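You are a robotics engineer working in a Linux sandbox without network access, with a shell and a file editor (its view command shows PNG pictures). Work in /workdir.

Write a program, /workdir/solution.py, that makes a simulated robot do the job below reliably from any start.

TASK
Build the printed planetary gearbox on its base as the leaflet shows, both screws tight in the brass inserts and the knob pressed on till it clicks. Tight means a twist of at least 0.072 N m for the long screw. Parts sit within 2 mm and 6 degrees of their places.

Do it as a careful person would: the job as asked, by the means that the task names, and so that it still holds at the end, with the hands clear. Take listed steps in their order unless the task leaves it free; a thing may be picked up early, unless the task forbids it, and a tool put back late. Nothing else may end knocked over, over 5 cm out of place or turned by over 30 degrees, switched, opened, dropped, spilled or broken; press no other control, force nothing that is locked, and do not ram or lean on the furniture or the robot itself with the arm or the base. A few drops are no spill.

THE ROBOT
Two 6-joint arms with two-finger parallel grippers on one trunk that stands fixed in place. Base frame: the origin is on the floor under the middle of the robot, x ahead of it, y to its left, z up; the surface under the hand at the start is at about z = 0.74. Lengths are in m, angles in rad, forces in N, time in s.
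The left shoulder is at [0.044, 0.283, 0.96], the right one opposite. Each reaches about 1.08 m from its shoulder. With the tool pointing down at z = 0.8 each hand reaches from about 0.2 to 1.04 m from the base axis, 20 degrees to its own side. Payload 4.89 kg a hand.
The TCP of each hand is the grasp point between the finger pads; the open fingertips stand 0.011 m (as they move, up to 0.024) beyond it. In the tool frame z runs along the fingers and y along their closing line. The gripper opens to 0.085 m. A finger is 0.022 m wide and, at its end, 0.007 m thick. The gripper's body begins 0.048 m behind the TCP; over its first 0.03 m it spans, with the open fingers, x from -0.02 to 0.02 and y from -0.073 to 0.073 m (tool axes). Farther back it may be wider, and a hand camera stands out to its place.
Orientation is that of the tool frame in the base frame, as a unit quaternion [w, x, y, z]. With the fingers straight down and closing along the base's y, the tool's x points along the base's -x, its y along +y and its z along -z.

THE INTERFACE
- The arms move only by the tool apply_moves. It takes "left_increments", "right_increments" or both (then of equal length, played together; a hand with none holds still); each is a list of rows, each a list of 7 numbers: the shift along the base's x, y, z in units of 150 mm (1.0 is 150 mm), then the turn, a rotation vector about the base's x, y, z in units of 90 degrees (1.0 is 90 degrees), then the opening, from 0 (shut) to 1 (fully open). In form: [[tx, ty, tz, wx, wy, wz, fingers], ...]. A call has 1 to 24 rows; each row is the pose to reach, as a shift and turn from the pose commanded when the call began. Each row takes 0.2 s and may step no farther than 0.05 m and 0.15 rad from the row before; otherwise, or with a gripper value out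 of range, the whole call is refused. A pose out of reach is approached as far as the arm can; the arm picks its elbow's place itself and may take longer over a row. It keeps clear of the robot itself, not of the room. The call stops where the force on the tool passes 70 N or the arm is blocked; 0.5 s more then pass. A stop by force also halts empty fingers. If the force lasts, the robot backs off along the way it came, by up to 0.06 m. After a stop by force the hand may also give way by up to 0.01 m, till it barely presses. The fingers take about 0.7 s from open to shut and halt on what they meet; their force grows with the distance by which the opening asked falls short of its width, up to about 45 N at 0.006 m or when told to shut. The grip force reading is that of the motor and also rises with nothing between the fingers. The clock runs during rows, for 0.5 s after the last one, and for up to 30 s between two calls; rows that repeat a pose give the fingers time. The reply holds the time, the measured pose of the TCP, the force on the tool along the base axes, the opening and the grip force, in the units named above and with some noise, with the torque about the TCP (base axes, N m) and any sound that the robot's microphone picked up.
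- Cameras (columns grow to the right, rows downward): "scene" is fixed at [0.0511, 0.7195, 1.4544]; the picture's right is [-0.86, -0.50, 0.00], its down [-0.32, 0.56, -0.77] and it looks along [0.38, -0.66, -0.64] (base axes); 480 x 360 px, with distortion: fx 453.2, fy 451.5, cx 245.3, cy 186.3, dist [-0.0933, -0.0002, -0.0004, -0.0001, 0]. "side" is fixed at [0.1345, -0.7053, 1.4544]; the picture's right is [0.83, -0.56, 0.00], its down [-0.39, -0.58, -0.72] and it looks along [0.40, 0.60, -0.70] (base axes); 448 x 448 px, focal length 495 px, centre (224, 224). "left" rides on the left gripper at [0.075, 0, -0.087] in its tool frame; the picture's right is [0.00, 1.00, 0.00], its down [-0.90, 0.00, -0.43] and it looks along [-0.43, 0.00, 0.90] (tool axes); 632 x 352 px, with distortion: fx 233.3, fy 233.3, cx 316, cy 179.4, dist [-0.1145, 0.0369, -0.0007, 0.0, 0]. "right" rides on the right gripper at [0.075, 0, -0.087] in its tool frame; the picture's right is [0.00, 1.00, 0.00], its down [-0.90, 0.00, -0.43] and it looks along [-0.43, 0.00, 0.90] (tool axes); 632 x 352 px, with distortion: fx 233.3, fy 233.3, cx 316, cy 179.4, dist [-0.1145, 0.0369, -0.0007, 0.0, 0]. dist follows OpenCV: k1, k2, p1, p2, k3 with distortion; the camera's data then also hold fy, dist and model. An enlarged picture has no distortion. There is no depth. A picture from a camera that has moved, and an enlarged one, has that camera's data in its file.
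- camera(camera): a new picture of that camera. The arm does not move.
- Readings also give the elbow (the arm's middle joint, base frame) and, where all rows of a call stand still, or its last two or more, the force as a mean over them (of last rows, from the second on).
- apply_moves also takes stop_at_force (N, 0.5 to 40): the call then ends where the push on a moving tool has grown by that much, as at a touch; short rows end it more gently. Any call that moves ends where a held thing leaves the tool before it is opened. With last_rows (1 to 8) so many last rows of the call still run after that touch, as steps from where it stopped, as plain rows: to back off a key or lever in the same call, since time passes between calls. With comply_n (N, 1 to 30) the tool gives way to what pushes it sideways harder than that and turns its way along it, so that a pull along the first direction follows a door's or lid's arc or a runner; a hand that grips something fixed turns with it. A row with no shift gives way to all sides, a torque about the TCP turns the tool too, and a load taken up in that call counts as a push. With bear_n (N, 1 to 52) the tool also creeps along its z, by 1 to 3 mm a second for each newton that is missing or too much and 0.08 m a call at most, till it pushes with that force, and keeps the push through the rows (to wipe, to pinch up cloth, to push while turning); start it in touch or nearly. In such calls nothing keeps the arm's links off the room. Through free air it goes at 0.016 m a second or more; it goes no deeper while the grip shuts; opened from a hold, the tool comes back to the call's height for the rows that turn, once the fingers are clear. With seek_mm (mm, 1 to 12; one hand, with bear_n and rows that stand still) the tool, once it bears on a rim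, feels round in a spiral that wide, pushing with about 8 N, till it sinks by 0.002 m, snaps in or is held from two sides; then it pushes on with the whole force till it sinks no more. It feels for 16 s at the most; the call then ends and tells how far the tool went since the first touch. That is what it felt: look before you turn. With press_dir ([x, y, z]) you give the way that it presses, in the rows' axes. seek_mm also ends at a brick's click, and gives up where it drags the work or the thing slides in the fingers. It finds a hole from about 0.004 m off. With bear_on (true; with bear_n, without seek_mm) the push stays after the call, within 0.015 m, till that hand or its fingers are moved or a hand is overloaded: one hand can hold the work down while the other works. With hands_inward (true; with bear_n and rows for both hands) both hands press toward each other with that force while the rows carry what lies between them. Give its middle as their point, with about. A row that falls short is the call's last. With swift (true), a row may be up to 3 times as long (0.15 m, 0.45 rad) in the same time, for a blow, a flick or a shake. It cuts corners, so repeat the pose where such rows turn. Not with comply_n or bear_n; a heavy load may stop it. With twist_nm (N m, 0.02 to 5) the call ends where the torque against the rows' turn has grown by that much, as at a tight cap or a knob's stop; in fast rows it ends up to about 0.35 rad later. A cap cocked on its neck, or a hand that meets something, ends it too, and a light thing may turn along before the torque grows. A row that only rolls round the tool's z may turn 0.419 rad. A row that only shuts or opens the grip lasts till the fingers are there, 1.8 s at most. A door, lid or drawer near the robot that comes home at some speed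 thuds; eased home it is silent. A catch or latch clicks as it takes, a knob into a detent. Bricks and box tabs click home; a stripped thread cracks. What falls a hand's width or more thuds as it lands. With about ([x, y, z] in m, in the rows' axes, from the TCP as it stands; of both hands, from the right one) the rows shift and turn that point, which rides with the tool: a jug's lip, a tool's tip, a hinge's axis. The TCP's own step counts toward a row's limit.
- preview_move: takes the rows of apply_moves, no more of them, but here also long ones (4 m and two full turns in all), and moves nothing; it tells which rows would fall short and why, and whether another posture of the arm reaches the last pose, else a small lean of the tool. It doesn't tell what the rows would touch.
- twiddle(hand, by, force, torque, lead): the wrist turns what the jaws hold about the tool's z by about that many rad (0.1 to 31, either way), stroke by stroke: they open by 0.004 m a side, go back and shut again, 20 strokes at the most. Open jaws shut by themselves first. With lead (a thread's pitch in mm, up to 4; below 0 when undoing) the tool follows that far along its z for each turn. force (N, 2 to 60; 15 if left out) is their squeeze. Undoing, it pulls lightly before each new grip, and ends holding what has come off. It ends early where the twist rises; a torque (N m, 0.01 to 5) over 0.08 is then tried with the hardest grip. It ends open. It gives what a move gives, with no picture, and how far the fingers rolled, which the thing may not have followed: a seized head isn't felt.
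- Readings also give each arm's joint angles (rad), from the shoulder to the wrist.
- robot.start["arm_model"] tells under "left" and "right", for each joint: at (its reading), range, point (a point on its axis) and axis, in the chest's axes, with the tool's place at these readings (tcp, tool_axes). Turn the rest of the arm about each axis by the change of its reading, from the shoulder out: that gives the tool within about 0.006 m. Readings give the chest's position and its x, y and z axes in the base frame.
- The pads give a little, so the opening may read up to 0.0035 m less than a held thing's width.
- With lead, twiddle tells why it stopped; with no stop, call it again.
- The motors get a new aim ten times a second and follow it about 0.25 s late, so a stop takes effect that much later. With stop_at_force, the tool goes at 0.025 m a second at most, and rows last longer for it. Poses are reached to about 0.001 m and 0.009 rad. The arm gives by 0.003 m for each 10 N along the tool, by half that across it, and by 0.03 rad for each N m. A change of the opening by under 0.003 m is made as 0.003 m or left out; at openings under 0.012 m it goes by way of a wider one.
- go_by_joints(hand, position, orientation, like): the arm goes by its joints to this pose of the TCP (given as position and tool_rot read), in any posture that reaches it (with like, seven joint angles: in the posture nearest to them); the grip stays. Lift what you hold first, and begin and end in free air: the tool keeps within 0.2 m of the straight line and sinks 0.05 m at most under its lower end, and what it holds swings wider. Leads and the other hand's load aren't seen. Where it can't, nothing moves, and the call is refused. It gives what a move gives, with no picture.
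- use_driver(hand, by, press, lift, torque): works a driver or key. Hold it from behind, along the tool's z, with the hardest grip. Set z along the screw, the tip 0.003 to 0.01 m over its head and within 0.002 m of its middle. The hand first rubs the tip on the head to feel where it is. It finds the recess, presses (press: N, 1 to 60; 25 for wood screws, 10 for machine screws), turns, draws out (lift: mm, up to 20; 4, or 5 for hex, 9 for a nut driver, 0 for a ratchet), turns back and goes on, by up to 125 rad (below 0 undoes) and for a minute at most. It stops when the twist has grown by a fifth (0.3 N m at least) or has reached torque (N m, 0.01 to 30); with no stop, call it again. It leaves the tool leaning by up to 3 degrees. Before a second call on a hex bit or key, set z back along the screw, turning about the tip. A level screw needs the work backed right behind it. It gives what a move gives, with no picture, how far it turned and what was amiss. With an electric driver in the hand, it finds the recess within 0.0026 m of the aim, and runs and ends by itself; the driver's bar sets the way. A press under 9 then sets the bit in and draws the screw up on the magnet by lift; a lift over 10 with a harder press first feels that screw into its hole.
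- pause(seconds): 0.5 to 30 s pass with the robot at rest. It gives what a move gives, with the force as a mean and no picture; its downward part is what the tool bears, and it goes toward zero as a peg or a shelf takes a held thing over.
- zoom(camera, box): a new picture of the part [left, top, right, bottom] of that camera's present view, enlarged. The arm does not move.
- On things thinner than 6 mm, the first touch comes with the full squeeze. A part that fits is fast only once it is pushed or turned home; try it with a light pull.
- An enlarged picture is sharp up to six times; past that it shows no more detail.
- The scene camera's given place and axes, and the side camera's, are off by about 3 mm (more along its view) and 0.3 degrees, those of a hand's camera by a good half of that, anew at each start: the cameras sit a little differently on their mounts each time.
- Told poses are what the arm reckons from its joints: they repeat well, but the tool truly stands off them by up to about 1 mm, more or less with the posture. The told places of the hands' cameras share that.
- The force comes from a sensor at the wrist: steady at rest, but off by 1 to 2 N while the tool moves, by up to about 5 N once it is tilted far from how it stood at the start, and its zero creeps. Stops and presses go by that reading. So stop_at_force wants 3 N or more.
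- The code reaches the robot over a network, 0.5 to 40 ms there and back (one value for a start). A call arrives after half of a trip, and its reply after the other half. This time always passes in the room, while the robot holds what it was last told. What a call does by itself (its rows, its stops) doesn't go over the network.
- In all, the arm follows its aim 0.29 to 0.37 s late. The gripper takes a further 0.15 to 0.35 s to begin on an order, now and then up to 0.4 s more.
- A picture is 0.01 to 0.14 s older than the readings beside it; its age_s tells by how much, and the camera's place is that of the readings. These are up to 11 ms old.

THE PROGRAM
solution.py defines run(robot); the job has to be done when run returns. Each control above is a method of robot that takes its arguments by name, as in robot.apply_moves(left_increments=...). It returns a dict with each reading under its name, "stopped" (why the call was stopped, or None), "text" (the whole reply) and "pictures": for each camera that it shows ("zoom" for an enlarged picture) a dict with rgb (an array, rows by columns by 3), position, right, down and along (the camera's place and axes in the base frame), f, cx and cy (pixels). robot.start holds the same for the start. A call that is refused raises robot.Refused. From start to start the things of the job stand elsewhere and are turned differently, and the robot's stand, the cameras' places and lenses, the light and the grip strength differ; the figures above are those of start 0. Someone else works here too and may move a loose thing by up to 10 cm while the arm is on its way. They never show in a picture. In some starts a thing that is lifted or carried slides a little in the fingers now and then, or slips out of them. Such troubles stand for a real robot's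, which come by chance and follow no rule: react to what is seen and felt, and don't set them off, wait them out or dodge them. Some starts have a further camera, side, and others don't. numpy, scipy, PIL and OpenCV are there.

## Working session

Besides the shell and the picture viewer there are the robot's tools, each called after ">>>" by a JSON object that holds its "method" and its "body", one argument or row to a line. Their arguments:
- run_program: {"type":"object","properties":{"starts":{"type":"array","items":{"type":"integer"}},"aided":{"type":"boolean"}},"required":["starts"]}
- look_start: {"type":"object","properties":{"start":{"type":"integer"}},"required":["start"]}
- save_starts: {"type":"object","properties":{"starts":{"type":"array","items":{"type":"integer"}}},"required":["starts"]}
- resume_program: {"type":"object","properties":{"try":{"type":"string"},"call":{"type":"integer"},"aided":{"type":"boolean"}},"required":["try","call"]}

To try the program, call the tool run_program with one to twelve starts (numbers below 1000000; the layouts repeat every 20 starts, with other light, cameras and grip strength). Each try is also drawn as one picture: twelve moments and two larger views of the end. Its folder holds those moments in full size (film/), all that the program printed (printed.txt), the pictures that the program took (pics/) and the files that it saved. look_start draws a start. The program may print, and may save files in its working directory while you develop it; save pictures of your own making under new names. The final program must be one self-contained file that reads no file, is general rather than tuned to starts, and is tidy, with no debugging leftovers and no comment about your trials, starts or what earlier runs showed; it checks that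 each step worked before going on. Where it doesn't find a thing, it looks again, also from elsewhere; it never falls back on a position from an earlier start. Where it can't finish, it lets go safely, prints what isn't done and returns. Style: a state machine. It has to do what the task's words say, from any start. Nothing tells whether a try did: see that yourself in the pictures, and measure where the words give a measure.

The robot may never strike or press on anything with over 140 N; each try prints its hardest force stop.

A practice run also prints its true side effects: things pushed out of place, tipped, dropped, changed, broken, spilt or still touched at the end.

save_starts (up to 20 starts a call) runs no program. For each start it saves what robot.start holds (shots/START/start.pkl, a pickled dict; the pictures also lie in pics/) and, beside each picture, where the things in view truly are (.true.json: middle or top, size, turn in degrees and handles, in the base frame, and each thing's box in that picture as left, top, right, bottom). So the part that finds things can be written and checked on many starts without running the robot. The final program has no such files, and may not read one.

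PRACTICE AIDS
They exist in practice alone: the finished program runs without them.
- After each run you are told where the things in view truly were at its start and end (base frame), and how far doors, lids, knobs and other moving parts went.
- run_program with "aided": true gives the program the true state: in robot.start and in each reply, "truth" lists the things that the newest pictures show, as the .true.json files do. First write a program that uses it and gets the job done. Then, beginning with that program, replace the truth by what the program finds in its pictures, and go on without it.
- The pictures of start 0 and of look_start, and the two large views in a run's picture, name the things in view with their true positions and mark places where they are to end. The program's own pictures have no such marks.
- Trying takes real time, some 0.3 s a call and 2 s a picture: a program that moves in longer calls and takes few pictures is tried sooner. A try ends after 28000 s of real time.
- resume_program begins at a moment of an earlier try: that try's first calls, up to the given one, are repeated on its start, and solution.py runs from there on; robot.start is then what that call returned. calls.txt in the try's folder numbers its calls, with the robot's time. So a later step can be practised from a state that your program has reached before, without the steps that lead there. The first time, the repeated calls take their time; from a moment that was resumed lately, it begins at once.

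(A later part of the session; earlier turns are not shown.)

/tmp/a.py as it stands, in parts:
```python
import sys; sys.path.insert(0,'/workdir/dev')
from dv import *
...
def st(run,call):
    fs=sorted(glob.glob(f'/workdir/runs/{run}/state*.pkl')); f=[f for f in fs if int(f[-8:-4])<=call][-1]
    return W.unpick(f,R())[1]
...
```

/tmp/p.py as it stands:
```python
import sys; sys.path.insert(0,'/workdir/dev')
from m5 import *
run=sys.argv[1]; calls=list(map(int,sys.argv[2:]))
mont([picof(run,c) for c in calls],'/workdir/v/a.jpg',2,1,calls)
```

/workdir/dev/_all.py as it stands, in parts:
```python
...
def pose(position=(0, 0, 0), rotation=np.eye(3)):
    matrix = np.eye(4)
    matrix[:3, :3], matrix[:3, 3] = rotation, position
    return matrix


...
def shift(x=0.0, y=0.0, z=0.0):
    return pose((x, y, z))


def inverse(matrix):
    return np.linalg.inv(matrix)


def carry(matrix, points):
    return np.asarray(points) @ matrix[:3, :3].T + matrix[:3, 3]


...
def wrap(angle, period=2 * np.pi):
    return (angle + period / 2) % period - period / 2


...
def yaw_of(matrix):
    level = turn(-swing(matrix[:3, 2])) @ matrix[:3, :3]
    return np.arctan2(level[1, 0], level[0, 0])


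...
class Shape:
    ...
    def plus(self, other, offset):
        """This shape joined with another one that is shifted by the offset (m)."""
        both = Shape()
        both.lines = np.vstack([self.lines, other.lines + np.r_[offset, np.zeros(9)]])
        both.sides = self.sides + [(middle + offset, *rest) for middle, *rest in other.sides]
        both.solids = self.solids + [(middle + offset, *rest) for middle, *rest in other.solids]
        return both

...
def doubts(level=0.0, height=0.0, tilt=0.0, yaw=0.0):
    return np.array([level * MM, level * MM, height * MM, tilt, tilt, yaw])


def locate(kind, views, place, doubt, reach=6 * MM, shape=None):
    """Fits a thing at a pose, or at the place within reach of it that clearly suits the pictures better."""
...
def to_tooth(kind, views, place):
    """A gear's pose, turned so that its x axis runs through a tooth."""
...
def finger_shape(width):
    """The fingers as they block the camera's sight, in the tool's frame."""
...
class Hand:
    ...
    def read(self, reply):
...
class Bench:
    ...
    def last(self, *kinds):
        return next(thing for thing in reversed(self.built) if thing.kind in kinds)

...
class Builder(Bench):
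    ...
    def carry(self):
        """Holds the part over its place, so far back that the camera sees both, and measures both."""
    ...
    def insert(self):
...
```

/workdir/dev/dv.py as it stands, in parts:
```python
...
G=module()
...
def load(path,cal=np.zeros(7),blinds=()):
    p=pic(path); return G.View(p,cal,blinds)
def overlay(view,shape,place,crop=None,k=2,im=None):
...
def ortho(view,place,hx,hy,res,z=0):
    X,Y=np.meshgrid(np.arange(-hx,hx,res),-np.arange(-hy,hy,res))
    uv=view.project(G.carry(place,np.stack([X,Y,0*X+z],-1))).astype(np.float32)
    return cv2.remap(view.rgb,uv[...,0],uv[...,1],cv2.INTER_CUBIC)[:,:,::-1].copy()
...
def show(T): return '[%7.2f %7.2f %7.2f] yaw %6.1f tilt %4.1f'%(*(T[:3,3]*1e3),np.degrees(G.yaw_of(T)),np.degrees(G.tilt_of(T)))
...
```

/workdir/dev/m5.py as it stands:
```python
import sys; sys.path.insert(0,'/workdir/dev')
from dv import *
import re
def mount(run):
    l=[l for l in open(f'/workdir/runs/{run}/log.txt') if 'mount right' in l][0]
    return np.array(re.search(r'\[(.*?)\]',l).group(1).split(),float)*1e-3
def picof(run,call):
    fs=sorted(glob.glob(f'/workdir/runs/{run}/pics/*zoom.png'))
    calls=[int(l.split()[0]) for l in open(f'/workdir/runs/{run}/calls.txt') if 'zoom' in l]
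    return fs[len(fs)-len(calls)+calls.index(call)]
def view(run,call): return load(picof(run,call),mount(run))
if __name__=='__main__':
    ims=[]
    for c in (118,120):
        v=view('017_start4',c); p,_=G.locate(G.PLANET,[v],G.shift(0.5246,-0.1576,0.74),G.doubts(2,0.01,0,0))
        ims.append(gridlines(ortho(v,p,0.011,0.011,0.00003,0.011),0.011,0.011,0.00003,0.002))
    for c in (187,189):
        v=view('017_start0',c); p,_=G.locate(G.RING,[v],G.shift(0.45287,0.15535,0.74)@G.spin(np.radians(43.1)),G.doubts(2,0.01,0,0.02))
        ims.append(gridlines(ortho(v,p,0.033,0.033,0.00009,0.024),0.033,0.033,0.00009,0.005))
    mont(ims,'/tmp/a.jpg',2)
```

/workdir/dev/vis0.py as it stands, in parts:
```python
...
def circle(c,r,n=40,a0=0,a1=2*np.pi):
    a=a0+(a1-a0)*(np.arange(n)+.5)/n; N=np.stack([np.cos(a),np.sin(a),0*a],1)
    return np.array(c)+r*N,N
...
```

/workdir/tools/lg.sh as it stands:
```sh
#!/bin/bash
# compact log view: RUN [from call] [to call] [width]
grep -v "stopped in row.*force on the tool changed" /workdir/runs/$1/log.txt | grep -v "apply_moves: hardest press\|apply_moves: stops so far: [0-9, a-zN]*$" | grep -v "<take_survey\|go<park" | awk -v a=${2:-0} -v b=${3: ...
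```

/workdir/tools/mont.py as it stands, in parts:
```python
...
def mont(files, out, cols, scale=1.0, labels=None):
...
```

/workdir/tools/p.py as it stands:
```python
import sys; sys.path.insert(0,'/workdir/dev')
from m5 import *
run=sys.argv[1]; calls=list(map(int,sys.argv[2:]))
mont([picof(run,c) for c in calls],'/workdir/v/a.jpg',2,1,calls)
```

```bash
cd /workdir; cat > /tmp/b.py <<'EOF'
import sys; sys.path.insert(0,'/workdir/dev'); sys.path.insert(0,'/tmp')
from a import *
from m5 import picof
import re
def view(run,call,h): return load(picof(run,call),h.mount)
ims=[]
for n in (69,70,72,73,75,76,77,78,79):
    run='023_start%d'%n
    L=open(f'runs/{run}/log.txt').read()
    for ring in ('lower','upper'):
      for k,m in enumerate(re.finditer(r'== insert \[the %s ring\] call (\d+)'%ring,L)):
        call=int(m.group(1)); B=st(run,call); h=B.hand; v=view(run,call,h)
        v.blinds=[(G.finger_shape(h.width),h.tool),(G.RING.shape,h.held)]
        top=B.last(*G.CARRIERS); shape=top.kind.shape
        for pin in range(3): shape=shape.plus(G.PLANET.shape,np.r_[G.PINS[pin],0]*G.MM+G.UP*(top.kind.height-11*G.MM))
        f=G.locate(top.kind,[v],top.place,G.doubts(2,0.1,0.002,0.5),2*G.MM,shape)
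        driven=G.yaw_of(G.inverse(B.base.place)@f.place); out=[]
        for pin in range(3):
            p=f.place@G.shift(*np.multiply(G.PINS[pin],1e-3),top.kind.height-0.011)
            p=G.pose(p[:3,3],B.base.place[:3,:3])
            q=G.to_tooth(G.PLANET,[v],p)
            out.append(np.degrees(G.wrap(G.yaw_of(G.inverse(B.base.place)@q)-(G.TOOTH/2-2*driven),G.TOOTH)))
        nxt=L[m.end():].split('\n== ')[1][:7]
        print(n,ring,call,'carrier moved %.1f share %.2f'%(np.degrees(G.wrap(G.yaw_of(f.place)-G.yaw_of(top.place))),f.share),'off',np.round((f.place-B.base.place)[:2,3]*1e3,2),'phase err',np.round(out,1),nxt)
        if ring=='upper' and k==0: 
            im=ortho(v,B.base.place,0.03,0.03,0.00015,0.073); cv2.putText(im,'%d %s'%(n,nxt),(2,14),0,0.5,(0,255,255)); ims.append(im)
mont(ims,'v/a.jpg',3)
EOF
python3 /tmp/b.py
```

```text
69 lower 229 carrier moved 2.7 share 0.54 off [0.65 0.43] phase err [7.9 6.9 5.2] release
69 upper 357 carrier moved -2.1 share 0.69 off [-0.79 -0.31] phase err [-5.5 -8.  -5. ] recover
69 upper 373 carrier moved 1.5 share 0.69 off [-0.97  0.83] phase err [ 3.8 -4.2  3.9] release
70 lower 205 carrier moved -1.8 share 0.70 off [ 0.31 -0.67] phase err [-5.7 -4.  -3.2] release
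70 upper 321 carrier moved 0.2 share 0.60 off [ 0.26 -0.73] phase err [8.4 1.1 3.2] recover
70 upper 340 carrier moved 1.9 share 0.80 off [-0.97  0.13] phase err [ 12.3 -11.    5.9] recover
70 upper 355 carrier moved 2.0 share 0.75 off [0.98 0.47] phase err [-12.9  -9.9   2.4] recover
70 upper 385 carrier moved -0.6 share 0.72 off [-0.98 -0.66] phase err [-12.7  10.5  -1. ] release
72 lower 219 carrier moved -0.0 share 0.62 off [0.45 0.25] phase err [-3.6 -2.7 -0.3] release
72 upper 335 carrier moved -2.8 share 0.66 off [-0.27  0.56] phase err [-2.8 -5.8 -8.3] recover
72 upper 353 carrier moved -3.2 share 0.64 off [ 1.   -0.66] phase err [-5.  -6.7 11.5] release
73 lower 225 carrier moved 0.4 share 0.72 off [-0.01 -0.07] phase err [3.2 3.  0.6] release
73 upper 338 carrier moved -0.8 share 0.65 off [-0.84 -1.01] phase err [  0.1 -14.3  -2.9] release
75 lower 205 carrier moved 0.6 share 0.63 off [0.47 0.07] phase err [-6.3 -2.   1.1] release
75 upper 317 carrier moved 0.1 share 0.87 off [-0.04 -0.28] phase err [2.3 4.4 0.5] release
76 lower 206 carrier moved 0.1 share 0.71 off [0.3 0. ] phase err [-0.5 -1.2  0.3] release
76 upper 312 carrier moved 3.6 share 0.62 off [-0.07  1.2 ] phase err [-8.4  7.7  8.6] recover
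76 upper 327 carrier moved 3.3 share 0.57 off [ 0.73 -0.6 ] phase err [ -8.4  10.1 -12. ] release
77 lower 212 carrier moved 0.2 share 0.50 off [0.08 0.36] phase err [-5.5 -3.4  0.9] release
77 upper 313 carrier moved 2.6 share 0.66 off [0.17 0.7 ] phase err [5.4 5.9 7. ] release
78 lower 219 carrier moved 3.2 share 0.70 off [0.25 0.53] phase err [1.3 7.5 9.5] release
78 upper 328 carrier moved -0.4 share 0.59 off [ 0.04 -0.15] phase err [-1.6 -0.6 -0.1] release
79 lower 254 carrier moved -0.6 share 0.73 off [-0.17 -0.22] phase err [-1.2 -1.1 -2.1] release
79 upper 359 carrier moved 0.5 share 0.69 off [0.14 0.28] phase err [-0.2  1.  -0.4] release
```

View /workdir/v/a.jpg

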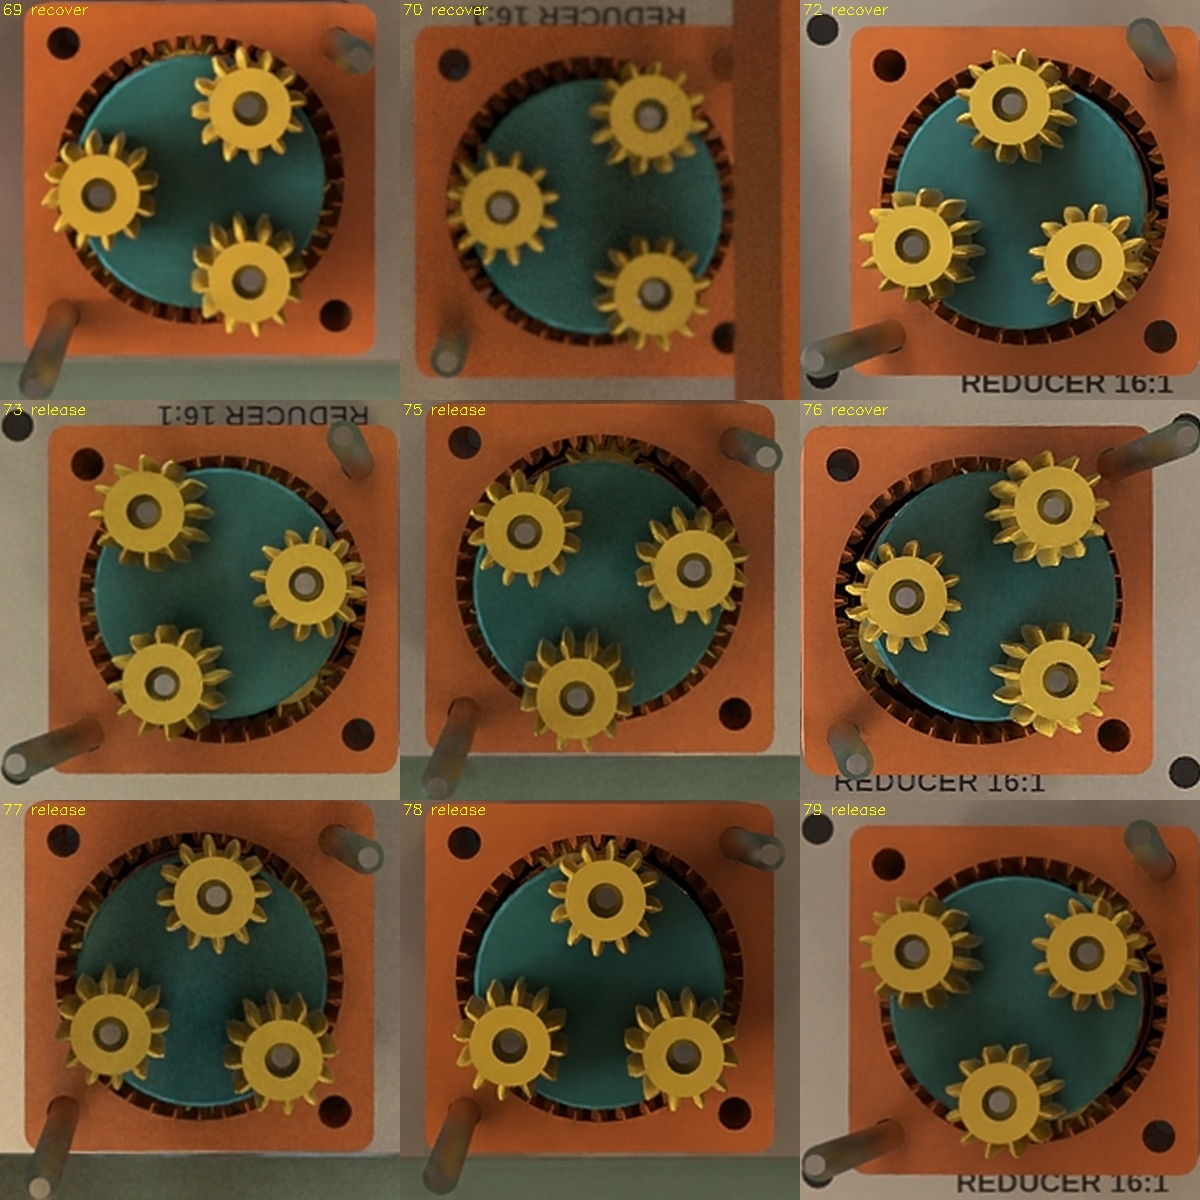

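```bash
cd /workdir; tools/lg.sh 023_start74 108 200 125 | grep -v "settle<\|set_fingers<let"; ls runs/023_start74
```

```text
 check #108 [411.79 70.66 780.60] yaw 30.2 tilt 0.3 share 0.81 moved -0.07 0.06 -0.40
== choose [planet 2 of stage 1] call 108 t=225
 plan left [551.21 127.90 767.42] yaw -15.0 tilt 0.0 part [551.21 127.90 740.00] yaw -0.0 tilt 0.0
== pick [planet 2 of stage 1] call 108 t=225
 measure_part #112 [551.09 128.63 739.89] yaw -0.0 tilt 1.0 share 0.97 moved -0.12 0.73 -0.11
 go<pick #113 l [550.80 128.40 780.20] yaw -11.1 tilt 0.4 err -0.2 -0.1 -0.1 F 0.3 0.3 -0.6 w 24.7 
 go<pick #114 l [550.80 128.60 766.90] yaw -11.1 tilt 0.4 err -0.2 0.1 -0.4 F 0.2 0.4 -0.0 w 24.7 
 set_fingers<pick #115 l [550.80 128.60 767.00] yaw -11.1 tilt 0.4 err -0.2 0.1 -0.3 F 0.1 0.4 0.0 w 17.2 
 go<rise #116 l [550.50 128.60 806.60] yaw -11.1 tilt 0.4 err -0.5 0.1 -0.7 F -0.0 0.2 -0.2 w 17.2 
 grasp #117 [550.86 128.99 779.65] yaw -10.8 tilt 0.2 share 0.77 in tool -0.04 0.35 -0.16 
== carry [planet 2 of stage 1] call 117 t=238
 grasp #119 [405.64 63.94 836.22] yaw 0.2 tilt 0.1 share 0.77 in tool -0.08 0.31 -0.23 
 measure_stack #120 [401.37 60.15 740.00] yaw 15.4 tilt 0.0 share 0.97 moved -0.07 0.20 0.00
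 measure_carrier #120 [401.32 60.02 756.64] yaw 45.3 tilt 0.1 share 0.68 moved 0.05 -0.08 0.03
== insert [planet 2 of stage 1] call 120 t=241
 go<insert #121 l [386.30 63.70 864.10] yaw -0.1 tilt 0.4 err -0.3 0.3 0.1 F -0.1 0.3 -0.5 w 17.2 
 go<insert #122 l [386.50 63.50 822.20] yaw -0.1 tilt 0.4 err -0.1 0.1 0.3 F -0.1 0.1 -0.2 w 17.2 
 go<insert #123 l [385.90 62.80 807.90] yaw -0.1 tilt 0.4 err -0.7 -0.6 5.0 F 0.5 -0.1 1.0 w 17.2 STOP
== release [planet 2 of stage 1] call 123 t=249
 go<rise #125 l [386.10 62.90 837.80] yaw -0.1 tilt 0.4 err -0.5 -0.5 -0.1 F 0.3 0.5 -0.9 w 22.1 
== check [planet 2 of stage 1] call 125 t=252
 go<rise #126 l [385.90 63.10 867.40] yaw -0.1 tilt 0.4 err -0.7 -0.3 -0.5 F -0.0 -0.0 -0.6 w 22.1 
 check #127 [386.73 63.63 780.15] yaw 0.5 tilt 0.7 share 0.81 moved -0.08 -0.20 -0.85
== choose [planet 3 of stage 1] call 127 t=254
 plan left [322.79 307.42 767.42] yaw -15.0 tilt 0.0 part [322.79 307.42 740.00] yaw -0.0 tilt 0.0
== pick [planet 3 of stage 1] call 127 t=254
 measure_part #131 [321.79 307.79 740.25] yaw -0.0 tilt 0.9 share 0.98 moved -1.00 0.38 0.25
 go<pick #132 l [321.60 307.60 780.80] yaw -22.3 tilt 0.3 err -0.3 -0.3 0.1 F 0.7 0.2 -0.5 w 24.7 
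 go<pick #133 l [321.30 307.20 768.00] yaw -22.3 tilt 0.3 err -0.6 -0.7 0.3 F 0.4 -0.1 -0.3 w 24.7 
 set_fingers<pick #134 l [321.30 307.20 768.00] yaw -22.3 tilt 0.3 err -0.6 -0.7 0.3 F 0.4 -0.2 -0.3 w 17.2 
 go<rise #135 l [321.80 307.90 807.40] yaw -22.1 tilt 0.0 err -0.1 0.0 -0.3 F -0.1 0.3 -0.4 w 17.2 
 grasp #136 [321.97 307.99 779.67] yaw 8.0 tilt 0.3 share 0.76 in tool 0.08 0.18 -0.03 
== carry [planet 3 of stage 1] call 136 t=267
 grasp #138 [404.57 65.35 837.87] yaw 120.6 tilt 0.5 share 0.49 in tool -0.16 0.21 -1.32 MOVED
 measure_stack #139 [401.44 60.00 740.00] yaw 15.4 tilt 0.0 share 0.96 moved 0.07 -0.15 0.00
 measure_carrier #139 [400.97 60.15 756.66] yaw 46.8 tilt 0.1 share 0.51 moved -0.41 0.27 0.02
== insert [planet 3 of stage 1] call 139 t=272
 go<insert #140 l [405.00 44.60 864.10] yaw 87.2 tilt 0.9 err -0.6 -0.6 -0.6 F -0.1 0.1 -0.5 w 17.2 
 go<insert #141 l [404.90 45.20 820.90] yaw 87.2 tilt 0.9 err -0.7 -0.0 -0.5 F 0.3 -0.0 -0.1 w 17.2 
 go<insert #147 l [406.00 44.90 819.60] yaw 87.2 tilt 0.9 err 0.4 -0.4 17.2 F 0.3 -0.5 0.9 w 17.2 STOP
 wiggle<insert #148 l [404.90 44.70 819.50] yaw 87.2 tilt 0.9 err -0.7 -0.6 0.9 F 0.7 -0.8 2.2 w 17.2 
 go<insert #149 l [405.10 44.20 819.40] yaw 87.2 tilt 0.9 err -0.5 -1.1 17.0 F 0.3 -1.1 1.4 w 17.2 STOP
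 wiggle<insert #150 l [405.30 45.10 819.20] yaw 87.2 tilt 0.7 err -0.3 -0.2 0.8 F 0.4 -0.8 2.5 w 17.2 
 go<insert #151 l [405.60 44.80 819.20] yaw 87.2 tilt 0.6 err -0.0 -0.5 16.8 F -0.2 -0.7 2.0 w 17.2 STOP
 wiggle<insert #152 l [404.40 45.30 819.40] yaw 87.3 tilt 0.9 err -1.2 -0.0 1.2 F 0.3 -0.1 2.8 w 17.2 
 go<insert #153 l [405.10 44.60 819.40] yaw 87.3 tilt 0.9 err -0.5 -0.7 17.0 F -0.1 0.1 1.2 w 17.2 STOP
 wiggle<insert #154 l [405.30 45.00 819.30] yaw 87.2 tilt 0.8 err -0.3 -0.3 0.9 F 0.5 -0.4 2.9 w 17.2 
 go<insert #155 l [405.50 44.80 819.30] yaw 87.3 tilt 0.9 err -0.1 -0.5 16.9 F -0.2 -1.1 2.3 w 17.2 STOP
planet 3 of stage 1: it does not go in
== recover [planet 3 of stage 1] call 155 t=312
 go<rise #156 l [405.10 45.00 822.30] yaw 87.3 tilt 0.9 err -0.5 -0.3 -1.1 F 0.2 -0.4 -0.5 w 17.2 
== carry [planet 3 of stage 1] call 156 t=314
 grasp #158 [396.08 62.68 836.69] yaw 147.2 tilt 0.2 share 0.44 in tool 0.03 0.09 0.09 
 measure_stack #159 [401.45 59.99 740.00] yaw 15.4 tilt 0.0 share 0.98 moved 0.01 -0.01 0.00
 measure_carrier #159 [401.51 59.95 756.69] yaw 45.5 tilt 0.1 share 0.57 moved 0.53 -0.19 0.03
== insert [planet 3 of stage 1] call 159 t=316
 go<insert #160 l [405.60 45.40 863.00] yaw 119.8 tilt 1.0 err -0.6 0.2 -0.6 F 0.4 -0.2 -0.3 w 17.2 
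 go<insert #161 l [406.10 45.40 821.40] yaw 119.7 tilt 0.9 err -0.1 0.2 -0.1 F 0.6 -0.4 0.3 w 17.2 
 go<insert #162 l [406.30 45.20 819.40] yaw 119.7 tilt 0.8 err 0.1 0.0 16.9 F -0.2 -0.7 1.7 w 17.2 STOP
 wiggle<insert #163 l [405.40 45.00 819.40] yaw 119.7 tilt 0.8 err -0.8 -0.2 1.0 F 0.1 0.1 2.3 w 17.2 
 go<insert #164 l [405.70 44.70 819.30] yaw 119.7 tilt 0.8 err -0.5 -0.5 16.8 F -0.1 0.3 2.5 w 17.2 STOP
 wiggle<insert #165 l [405.80 44.70 819.10] yaw 119.7 tilt 0.8 err -0.4 -0.5 0.8 F 0.4 -0.7 3.3 w 17.2 
 go<insert #166 l [405.80 44.60 819.10] yaw 119.7 tilt 0.8 err -0.4 -0.6 16.6 F 0.6 -0.5 2.2 w 17.2 STOP
 wiggle<insert #167 l [405.40 44.70 819.00] yaw 119.7 tilt 0.7 err -0.8 -0.5 0.9 F 0.5 -0.9 4.5 w 17.2 
 go<insert #168 l [405.60 44.40 819.00] yaw 119.7 tilt 0.8 err -0.6 -0.8 16.5 F 0.5 -1.1 3.2 w 17.2 STOP
 wiggle<insert #169 l [405.40 44.70 818.90] yaw 119.7 tilt 0.8 err -0.8 -0.5 0.9 F 0.1 -0.9 4.0 w 17.2 
 go<insert #170 l [406.10 44.50 818.80] yaw 119.7 tilt 0.9 err -0.1 -0.7 16.3 F 0.6 -0.1 1.7 w 17.2 STOP
planet 3 of stage 1: it does not go in
== recover [planet 3 of stage 1] call 170 t=350
 go<rise #171 l [405.40 45.20 823.00] yaw 119.7 tilt 0.9 err -0.8 0.0 -0.5 F 0.3 -0.1 -0.5 w 17.2 
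== carry [planet 3 of stage 1] call 171 t=351
 grasp #173 [404.97 65.10 836.91] yaw 120.0 tilt 0.3 share 0.49 in tool 0.15 0.04 0.17 
 measure_stack #174 [401.49 60.15 740.00] yaw 15.4 tilt 0.0 share 0.96 moved 0.04 0.16 0.00
 measure_carrier #174 [401.70 60.04 756.72] yaw 44.9 tilt 0.1 share 0.58 moved 0.14 -0.06 0.03
== insert [planet 3 of stage 1] call 174 t=354
 go<insert #175 l [405.10 45.00 863.60] yaw 90.8 tilt 1.1 err -0.8 -0.1 -0.2 F 0.1 0.0 -0.1 w 17.2 
 go<insert #176 l [405.30 44.90 821.70] yaw 90.8 tilt 1.1 err -0.6 -0.2 0.1 F 0.2 0.3 0.3 w 17.2 
 go<insert #178 l [406.40 44.90 819.60] yaw 90.8 tilt 1.1 err 0.1 -0.2 17.0 F -0.1 -0.5 1.9 w 17.2 STOP
 wiggle<insert #179 l [406.60 44.70 819.30] yaw 90.8 tilt 1.1 err 0.3 -0.4 0.7 F 0.2 -1.4 2.4 w 17.2 
 go<insert #180 l [406.60 44.20 819.30] yaw 90.8 tilt 1.1 err 0.3 -0.9 16.7 F 0.1 -0.1 1.4 w 17.2 STOP
 wiggle<insert #181 l [406.20 45.10 819.20] yaw 90.8 tilt 1.1 err -0.1 -0.0 0.9 F 0.7 -0.2 2.2 w 17.2 
 go<insert #182 l [406.50 44.70 819.20] yaw 90.8 tilt 1.1 err 0.2 -0.4 16.6 F 0.0 -0.9 2.2 w 17.2 STOP
 wiggle<insert #183 l [405.90 44.70 819.10] yaw 90.8 tilt 1.0 err -0.4 -0.4 0.9 F 0.7 -0.7 3.7 w 17.2 
 go<insert #184 l [406.10 44.70 819.10] yaw 90.8 tilt 1.1 err -0.2 -0.4 16.5 F 0.2 -0.9 2.0 w 17.2 STOP
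 wiggle<insert #185 l [406.60 44.60 818.90] yaw 90.8 tilt 0.9 err 0.3 -0.5 0.8 F -0.1 -1.2 3.8 w 17.2 
 go<insert #186 l [406.40 44.90 819.10] yaw 90.8 tilt 0.7 err 0.1 -0.2 16.5 F 0.1 -0.5 1.8 w 17.2 STOP
planet 3 of stage 1: it does not go in
== recover [planet 3 of stage 1] call 186 t=388
 go<rise #187 l [406.10 45.10 823.10] yaw 90.8 tilt 0.7 err -0.2 -0.0 -0.5 F 0.0 -0.1 -0.8 w 17.2 
== set_down [planet 3 of stage 1] call 187 t=390
 go<lower_to #189 l [482.60 -35.10 768.00] yaw -30.0 tilt 1.2 err -0.8 -0.0 3.4 F 0.9 0.0 0.5 w 17.2 STOP
 go<rise #191 l [482.80 -35.10 797.70] yaw -30.0 tilt 1.2 err -0.6 -0.0 -0.3 F 0.3 0.3 0.0 w 22.1 
== choose [planet 3 of stage 1] call 191 t=401
 plan left [630.99 108.30 767.42] yaw -15.0 tilt 0.0 part [630.99 108.30 740.00] yaw 0.0 tilt 0.0
== pick [planet 3 of stage 1] call 191 t=401
 measure_part #195 [630.16 108.98 740.25] yaw -0.0 tilt 0.9 share 0.95 moved -0.83 0.68 0.25
 go<pick #196 l [629.70 108.90 780.30] yaw -8.8 tilt 0.4 err -0.5 -0.2 -0.4 F 0.6 0.1 -0.5 w 24.7 
 go<pick #198 l [630.20 109.40 767.90] yaw -8.8 tilt 0.4 err -0.4 0.1 0.2 F 0.3 0.2 -0.3 w 24.7 
 set_fingers<pick #199 l [630.20 109.40 768.10] yaw -8.8 tilt 0.4 err -0.4 0.1 0.4 F 0.3 0.3 -0.0 w 16.9 
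 go<rise #200 l [630.00 109.10 807.70] yaw -8.8 tilt 0.4 err -0.6 -0.2 0.0 F 0.5 0.1 -0.6 w 16.9 
calls.txt
film
film.png
fits0.jpg
fits1.jpg
fits2.jpg
fits3.jpg
fits4.jpg
log.txt
pics
printed.txt
room236.pkl
room330.pkl
room368.pkl
room42.pkl
room429.pkl
room490.pkl
room528.pkl
room589.pkl
room650.pkl
room688.pkl
solution.py
state0000.pkl
state0042.pkl
state0051.pkl
state0054.pkl
state0060.pkl
state0062.pkl
state0066.pkl
state0068.pkl
state0078.pkl
state0081.pkl
state0084.pkl
state0086.pkl
state0088.pkl
state0098.pkl
state0101.pkl
state0104.pkl
state0106.pkl
state0108.pkl
state0117.pkl
state0120.pkl
state0123.pkl
state0125.pkl
state0127.pkl
state0136.pkl
state0139.pkl
state0155.pkl
state0156.pkl
state0159.pkl
state0170.pkl
state0171.pkl
state0174.pkl
state0186.pkl
state0187.pkl
state0191.pkl
state0201.pkl
state0202.pkl
state0204.pkl
state0236.pkl
state0246.pkl
state0249.pkl
state0255.pkl
state0257.pkl
state0259.pkl
state0268.pkl
state0269.pkl
state0271.pkl
state0330.pkl
state0332.pkl
state0368.pkl
state0370.pkl
state0429.pkl
state0431.pkl
state0490.pkl
state0492.pkl
state0528.pkl
state0530.pkl
state0589.pkl
state0591.pkl
state0650.pkl
state0652.pkl
state0688.pkl
state0690.pkl
state0692.pkl
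survey42.pkl
```

```bash
cd /workdir; grep -c zoom runs/023_start74/calls.txt; python3 tools/p.py 023_start74 136 138 139 158 159 173; tools/lg.sh 023_start74 200 285 125 | grep -v "settle<\|set_fingers<let"
```

```text
273
 go<rise #200 l [630.00 109.10 807.70] yaw -8.8 tilt 0.4 err -0.6 -0.2 0.0 F 0.5 0.1 -0.6 w 16.9 
 grasp #201 [630.20 109.26 779.95] yaw 6.3 tilt 0.1 share 0.73 in tool -0.07 0.29 -0.10 
== carry [planet 3 of stage 1] call 201 t=416
 #202 apply_moves: stopped in row 11 (left hand): the held thing left the tool; the commanded pose is now the measured one
 go<travel #202 l [514.90 86.70 864.50] yaw 49.0 tilt 0.8 err 114.6 22.5 -0.3 F -0.2 -0.4 -0.2 w 0.0 STOP
planet 3 of stage 1: it slipped out of the fingers
== recover [planet 3 of stage 1] call 202 t=419
 set_fingers<back_off #203 l [514.70 86.90 864.60] yaw 49.0 tilt 0.8 err -0.2 0.2 0.1 F -0.1 0.2 0.1 w 24.7 
 go<back_off #204 l [514.20 87.30 904.50] yaw 49.0 tilt 0.8 err -0.2 0.8 0.0 F 0.3 0.1 -0.4 w 24.7 
== choose [planet 3 of stage 1] call 204 t=423
== search [planet 3 of stage 1] call 204 t=423
 inspect #210 [523.92 93.92 745.47] yaw -0.0 tilt 1.7 share 0.04 moved 8.90 6.82 -3.03
 go<rise #213 r [350.10 -680.20 1119.90] yaw -0.2 tilt 0.2 err 0.1 -0.2 -0.1 F -0.0 -0.5 0.2 w 85.3 
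 inspect #236 [545.70 93.00 740.36] yaw 140.3 tilt 0.4 share 0.96 moved -0.03 0.10 -8.14
== choose [planet 3 of stage 1] call 236 t=488
 plan right [664.82 150.25 767.42] yaw 15.0 tilt 0.0 part [664.82 150.25 740.00] yaw 0.0 tilt 0.0
== pick [planet 3 of stage 1] call 236 t=488
 measure_part #240 [664.53 150.63 740.48] yaw 0.0 tilt 0.9 share 0.97 moved -0.29 0.38 0.48
 go<pick #241 r [664.70 151.20 780.60] yaw 7.7 tilt 0.0 err 0.2 0.5 -0.3 F -0.2 0.3 0.3 w 24.7 
 go<pick #243 r [664.60 151.40 767.20] yaw 7.7 tilt 0.0 err 0.2 1.0 -0.7 F -0.7 -0.2 1.0 w 24.7 
 set_fingers<pick #244 r [664.60 151.40 767.20] yaw 7.7 tilt 0.0 err 0.2 1.0 -0.7 F -0.7 -0.1 1.1 w 17.2 
 go<rise #245 r [664.20 151.20 807.50] yaw 7.7 tilt 0.0 err -0.2 0.8 -0.4 F -0.5 -0.1 0.1 w 17.2 
 grasp #246 [663.95 151.26 780.70] yaw 7.6 tilt 0.1 share 0.85 in tool 0.04 0.10 0.07 
== carry [planet 3 of stage 1] call 246 t=506
 grasp #248 [405.33 65.33 836.85] yaw 91.1 tilt 0.2 share 0.51 in tool 0.05 -0.40 0.03 
 measure_stack #249 [401.76 60.37 740.00] yaw 15.3 tilt 0.0 share 0.97 moved 0.27 0.22 0.00
 measure_carrier #249 [402.05 60.31 756.75] yaw 44.5 tilt 0.0 share 0.54 moved 0.07 0.04 0.03
== insert [planet 3 of stage 1] call 249 t=511
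 go<insert #250 r [405.30 46.20 863.50] yaw 91.8 tilt 0.2 err -0.1 0.2 -0.3 F -0.4 0.1 -0.0 w 17.2 
 go<insert #251 r [405.30 46.40 821.70] yaw 91.8 tilt 0.2 err -0.1 0.4 -0.1 F -0.5 -0.0 0.8 w 17.2 
 go<insert #255 r [405.60 45.90 808.40] yaw 91.8 tilt 0.2 err 0.1 -0.2 5.6 F -0.9 -0.6 1.1 w 17.2 STOP
== release [planet 3 of stage 1] call 255 t=523
 go<rise #257 r [405.90 46.10 838.00] yaw 91.8 tilt 0.2 err 0.4 -0.0 -0.4 F -0.7 -0.2 -0.3 w 22.1 
== check [planet 3 of stage 1] call 257 t=526
 go<rise #258 r [405.40 46.00 868.20] yaw 91.8 tilt 0.2 err -0.1 -0.1 -0.2 F -0.7 -0.4 0.1 w 22.1 
 check #259 [405.61 45.76 781.91] yaw 92.0 tilt 0.5 share 0.90 moved -0.18 -0.03 0.91
== choose [dowel 1] call 259 t=528
 plan right [470.66 -137.48 822.42] yaw 15.7 tilt 0.0 part [470.66 -137.48 746.00] yaw -89.3 tilt 0.0
== pick [dowel 1] call 259 t=528
 measure_part #263 [470.88 -137.80 745.89] yaw -89.3 tilt 0.1 share 0.76 moved 0.21 -0.32 -0.11
 go<pick #264 r [470.90 -138.00 852.10] yaw 15.7 tilt 0.3 err 0.1 -0.1 -0.2 F -0.2 -0.1 0.3 w 14.0 
 go<pick #265 r [470.90 -137.70 822.60] yaw 15.7 tilt 0.3 err 0.1 0.2 0.3 F -0.8 0.1 0.6 w 14.0 
 set_fingers<pick #266 r [470.90 -137.70 822.60] yaw 15.7 tilt 0.3 err 0.1 0.2 0.3 F -0.7 -0.0 0.6 w 4.7 
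 go<rise #267 r [470.80 -137.90 897.10] yaw 15.7 tilt 0.3 err -0.0 -0.0 -0.2 F -0.7 -0.4 -0.4 w 4.7 
 grasp #268 [470.82 -137.50 820.47] yaw -89.3 tilt 0.2 share 0.71 in tool -0.17 0.11 -0.08 
== carry [dowel 1] call 268 t=544
 #269 apply_moves: stopped in row 8 (right hand): the held thing left the tool; the commanded pose is now the measured one
 go<travel #269 r [443.00 18.10 897.00] yaw 15.2 tilt 0.3 err 12.5 -73.4 5.3 F -0.7 -0.6 -0.3 w 0.0 STOP
dowel 1: it slipped out of the fingers
== recover [dowel 1] call 269 t=546
 set_fingers<back_off #270 r [443.10 18.20 897.10] yaw 15.2 tilt 0.3 err 0.1 0.1 0.1 F -0.4 -0.6 0.1 w 14.0 
 go<back_off #271 r [442.90 17.80 937.40] yaw 15.2 tilt 0.3 err 0.0 -0.4 0.4 F -0.5 -0.1 -0.0 w 14.0 
== choose [dowel 1] call 271 t=550
== search [dowel 1] call 271 t=550
 inspect #277 [453.11 -39.56 740.58] yaw 102.5 tilt 78.9 share 0.31 moved 10.14 -57.61 -1.92
 go<rise #278 r [449.00 10.50 1120.00] yaw -51.4 tilt 0.3 err -0.2 0.3 0.0 F -1.2 -0.3 0.4 w 85.3 
```

View /workdir/v/a.jpg

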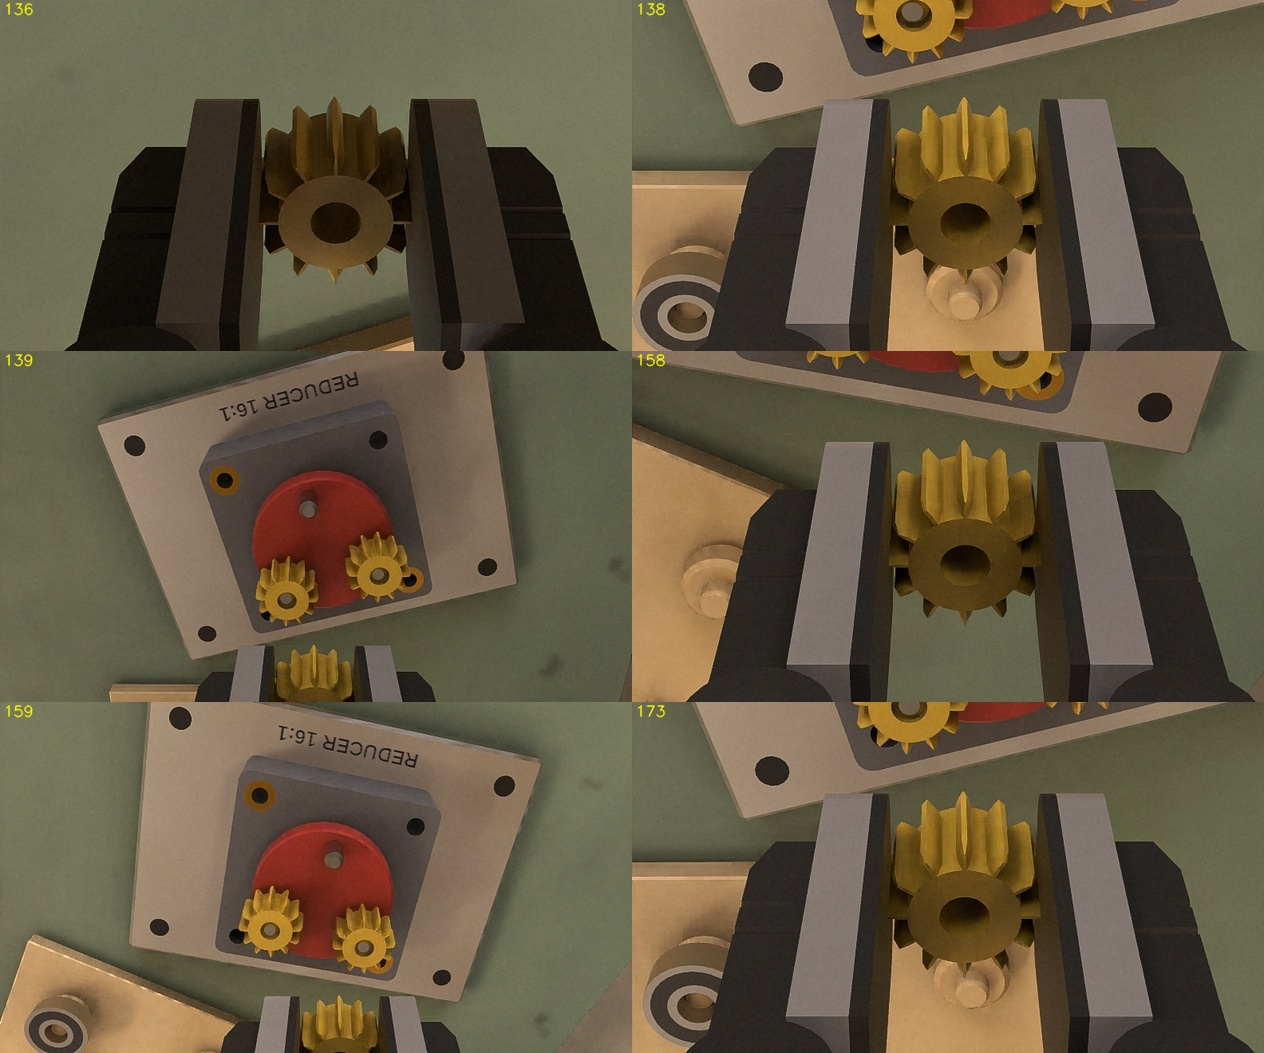

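```bash
cd /workdir; cat > /tmp/b.py <<'EOF'
import sys; sys.path.insert(0,'/workdir/dev'); sys.path.insert(0,'/tmp')
from a import *
from m5 import picof
def view(run,call,h): return load(picof(run,call),h.mount)
ims=[]; run='023_start74'
for call in (120,139,159,174,249):
    B=st(run,call); h=B.hand; v=view(run,call,h); top=B.last(*G.CARRIERS)
    im=ortho(v,G.pose(B.base.place[:3,3]),0.03,0.03,0.00015,0.052)
    for p in G.PINS:
        q=G.carry(top.place,np.r_[p,0]*1e-3)-B.base.place[:3,3]
        cv2.circle(im,(int((q[0]+.03)/.00015*16),int((.03-q[1])/.00015*16)),int(1.55/.15*16),(0,255,0),1,cv2.LINE_AA,4)
    cv2.putText(im,str(call),(2,14),0,0.5,(0,255,255)); ims.append(im)
    print(call,'goal',show(B.goal),'grasp',show(h.grasp@G.DOWN), h.mount*1e3)
for call in (136,138,158,248):
    B=st(run,call+1 if call>136 else call); h=B.hand; v=view(run,call,h)
    v.blinds=[(G.finger_shape(h.width),h.tool)]
    ims.append(overlay(v,G.PLANET.shape,h.held,crop=400,k=3))
mont(ims,'v/a.jpg',3)
EOF
python3 /tmp/b.py
```

```text
120 goal [ 386.81   63.82  781.00] yaw    0.5 tilt  0.0 grasp [  -0.19    0.28   26.88] yaw   -0.4 tilt  0.3 [-1.5278 -2.1484 -2.5936 -1.8256  0.015   0.4225  1.4056]
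139 goal [ 405.30   45.79  781.00] yaw  117.6 tilt  0.0 grasp [  -0.28    0.18   26.43] yaw  -30.2 tilt  0.7 [-1.5278 -2.1484 -2.5936 -1.8256  0.015   0.4225  1.4056]
159 goal [ 405.53   45.50  781.00] yaw  150.1 tilt  0.0 grasp [  -0.23    0.26   26.52] yaw  -30.2 tilt  0.9 [-1.5278 -2.1484 -2.5936 -1.8256  0.015   0.4225  1.4056]
174 goal [ 405.55   45.55  781.00] yaw  121.4 tilt  0.0 grasp [  -0.11    0.22   26.60] yaw  -30.2 tilt  0.8 [-1.5278 -2.1484 -2.5936 -1.8256  0.015   0.4225  1.4056]
249 goal [ 405.79   45.79  781.00] yaw   92.0 tilt  0.0 grasp [   0.25   -0.40   26.75] yaw    0.1 tilt  0.1 [ 0.3119  1.3794  0.3997 -0.8772  2.8685  0.2862  1.7006]
```

View /workdir/v/a.jpg

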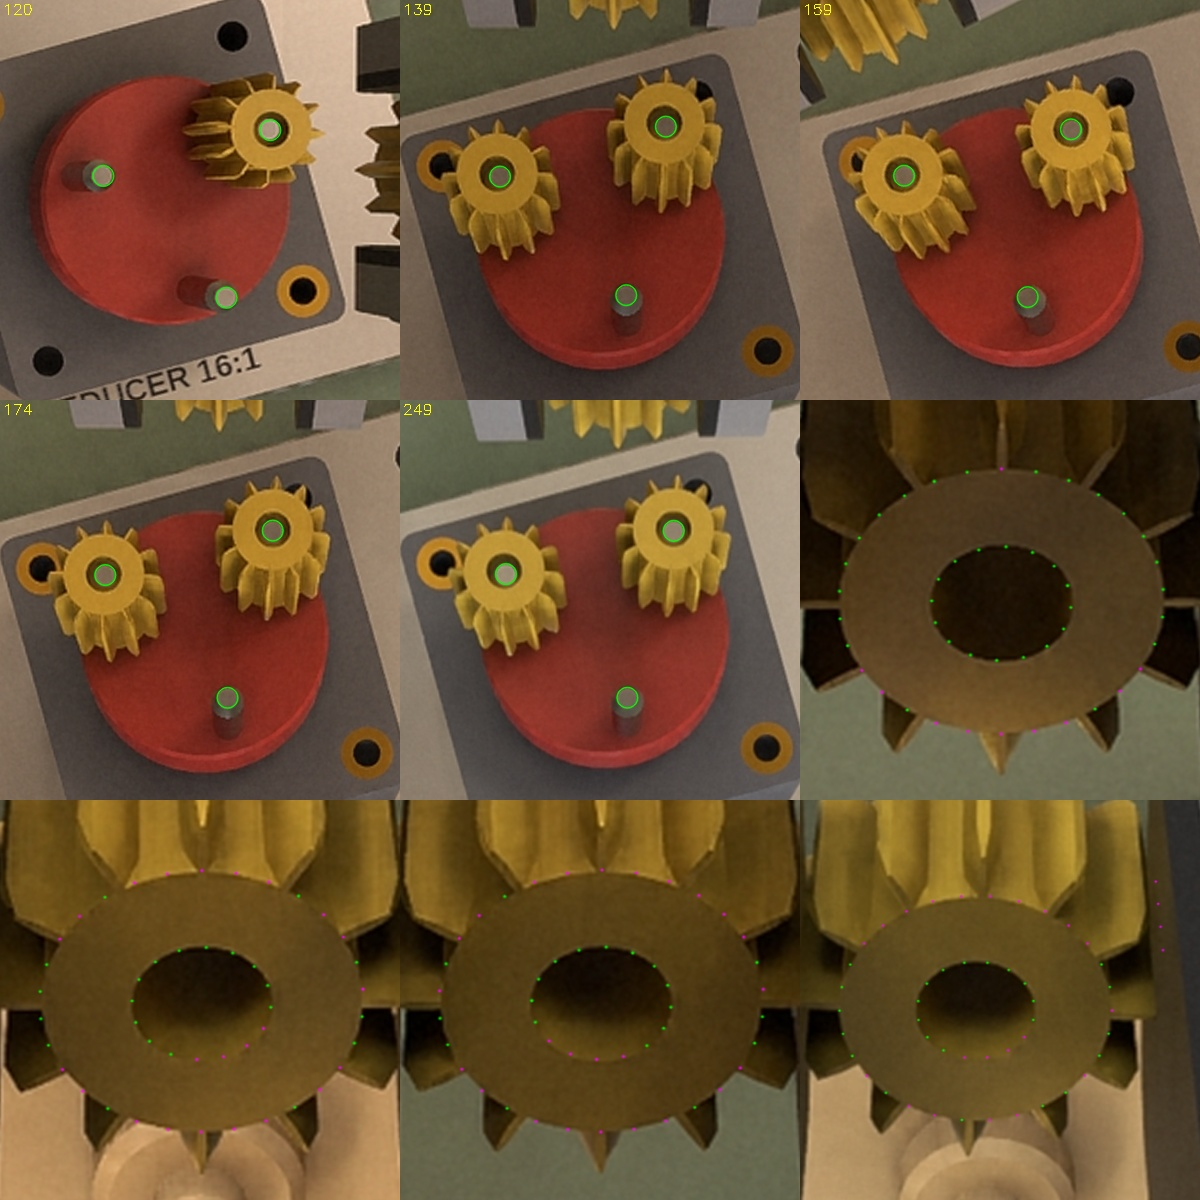

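```bash
cd /workdir; cat > /tmp/b.py <<'EOF'
import sys; sys.path.insert(0,'/workdir/dev'); sys.path.insert(0,'/tmp')
from a import *
from m5 import picof
import re
for n in (74,70,72,69):
  run='023_start%d'%n
  L=open(f'runs/{run}/log.txt').read(); o=[]
  for m in re.finditer(r'== insert \[(.*?)\] call (\d+)',L):
    call=int(m.group(2)); B=st(run,call); h=B.hand
    v=load(picof(run,call)); d=(v.told@G.inverse(h.seat)-h.tool)
    o.append('%d:%s'%(call,np.round(d[:3,3]*1e3,1)))
  print(n,' '.join(o).replace('  ',' '))
EOF
python3 /tmp/b.py; sed -n 136,141p runs/023_start74/calls.txt | cut -c1-250; cat runs/023_start74/pics/$(ls runs/023_start74/pics | grep json | sed -n 60p)
```

```text
74 54:[-0.5 -0.4 -0.2] 81:[-0. -0.1 -0.2] 101:[ 0. -0.2 0.1] 120:[-0.2 -0.1 0.2] 139:[0.3 0.7 0.2] 159:[-0.2 0.8 0. ] 174:[0.3 0.5 0.1] 249:[ 0.7 -0.1 0.2]
70 54:[-0. -0. -0.2] 81:[ 0.3 -0.2 0. ] 101:[ 0.6 -0.2 0.1] 123:[-0.1 -0.1 0.2] 143:[0.7 0.2 0.2] 164:[-0.1 0.1 0.2] 184:[0.1 0.2 0.4] 205:[-0.3 -0.2 0.1] 229:[-0. -0.1 0.1] 251:[-0.4 -0. -0.1] 276:[-0.2 -0.3 -0. ] 300:[ 0.4 -0.3 0.2] 321:[-0.1 -0.1 0.1] 340:[-0.1 -0.2 -0.2] 355:[0. 0.1 0.3] 385:[0.1 0.2 0. ] 409:[ 0.1 -0.1 0.1] 430:[ 0.2 -0.1 -0.2] 450:[ 0.4 -0. -0.4] 479:[-0.2 0.2 0.2] 508:[ 0.2 -0.3 0.1] 562:[-0.8 0.1 0.3] 594:[-0. -0.2 -0.2]
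72 53:[-0.4 0.1 0.1] 81:[-0. -0.3 0.5] 102:[ 0.1 -0.5 0.3] 129:[0. 0.1 0.3] 151:[ 0.5 -0.3 0.4] 174:[ 0.2 -0.2 0.5] 197:[0.2 0.3 0.2] 219:[ 0.1 -0.1 0.6] 242:[0. 0.1 0.3] 266:[ 0.4 -0.2 0.4] 289:[0.3 0.2 0.3] 312:[0.6 0.1 0.2] 335:[0.3 0.2 0.4] 353:[ 0.4 -0.2 0.2] 376:[ 0.3 -0.1 0.3] 397:[-0. -0.1 0.2] 420:[ 0.2 -0.2 0.1] 448:[ 0.2 -0.1 0.5] 471:[-0.2 -0.  0.4] 524:[ 0.7 -0.2 0.5] 560:[0.4 0.1 0.4]
69 53:[-0.2 -0.3 0.2] 86:[-0.2 -0.2 0. ] 112:[ 0. -0.5 0. ] 136:[-0.1 -0.4 -0.1] 160:[-0.1 -0.5 0.1] 185:[-0.4 -0.1 -0.2] 208:[ 0.3 -0.3 -0.2] 229:[-0.2 -0.2 0.1] 254:[-0.2 -0.2 -0.3] 279:[-0.  0.3 0.1] 300:[0.2 0.6 0.5] 327:[0. 0.3 0.2] 357:[0.3 0.2 0.5] 373:[ 0. -0.  0.1] 396:[0.2 0.2 0.2] 420:[0.1 0.2 0.3] 443:[ 0.1 -0.  0.3] 475:[-0.1 -0.3 0.2] 498:[-0.1 -0.4 -0.1] 574:[ 0.2 -0.4 -0.1] 615:[-0.2 -0.2 -0.1]
136 266.6 s zoom
137 271.9 s apply_moves
138 271.9 s zoom
139 272.4 s zoom
140 274.1 s apply_moves
141 277.0 s apply_moves
{"position": [0.4524, 0.1299, 0.9472], "right": [0.5611, 0.8278, -0.0014], "down": [0.7467, -0.5054, 0.4324], "along": [0.3572, -0.2436, -0.9017], "f": 1014.9, "cx": 319.2, "cy": 261.4, "age_s": 0.032}
```

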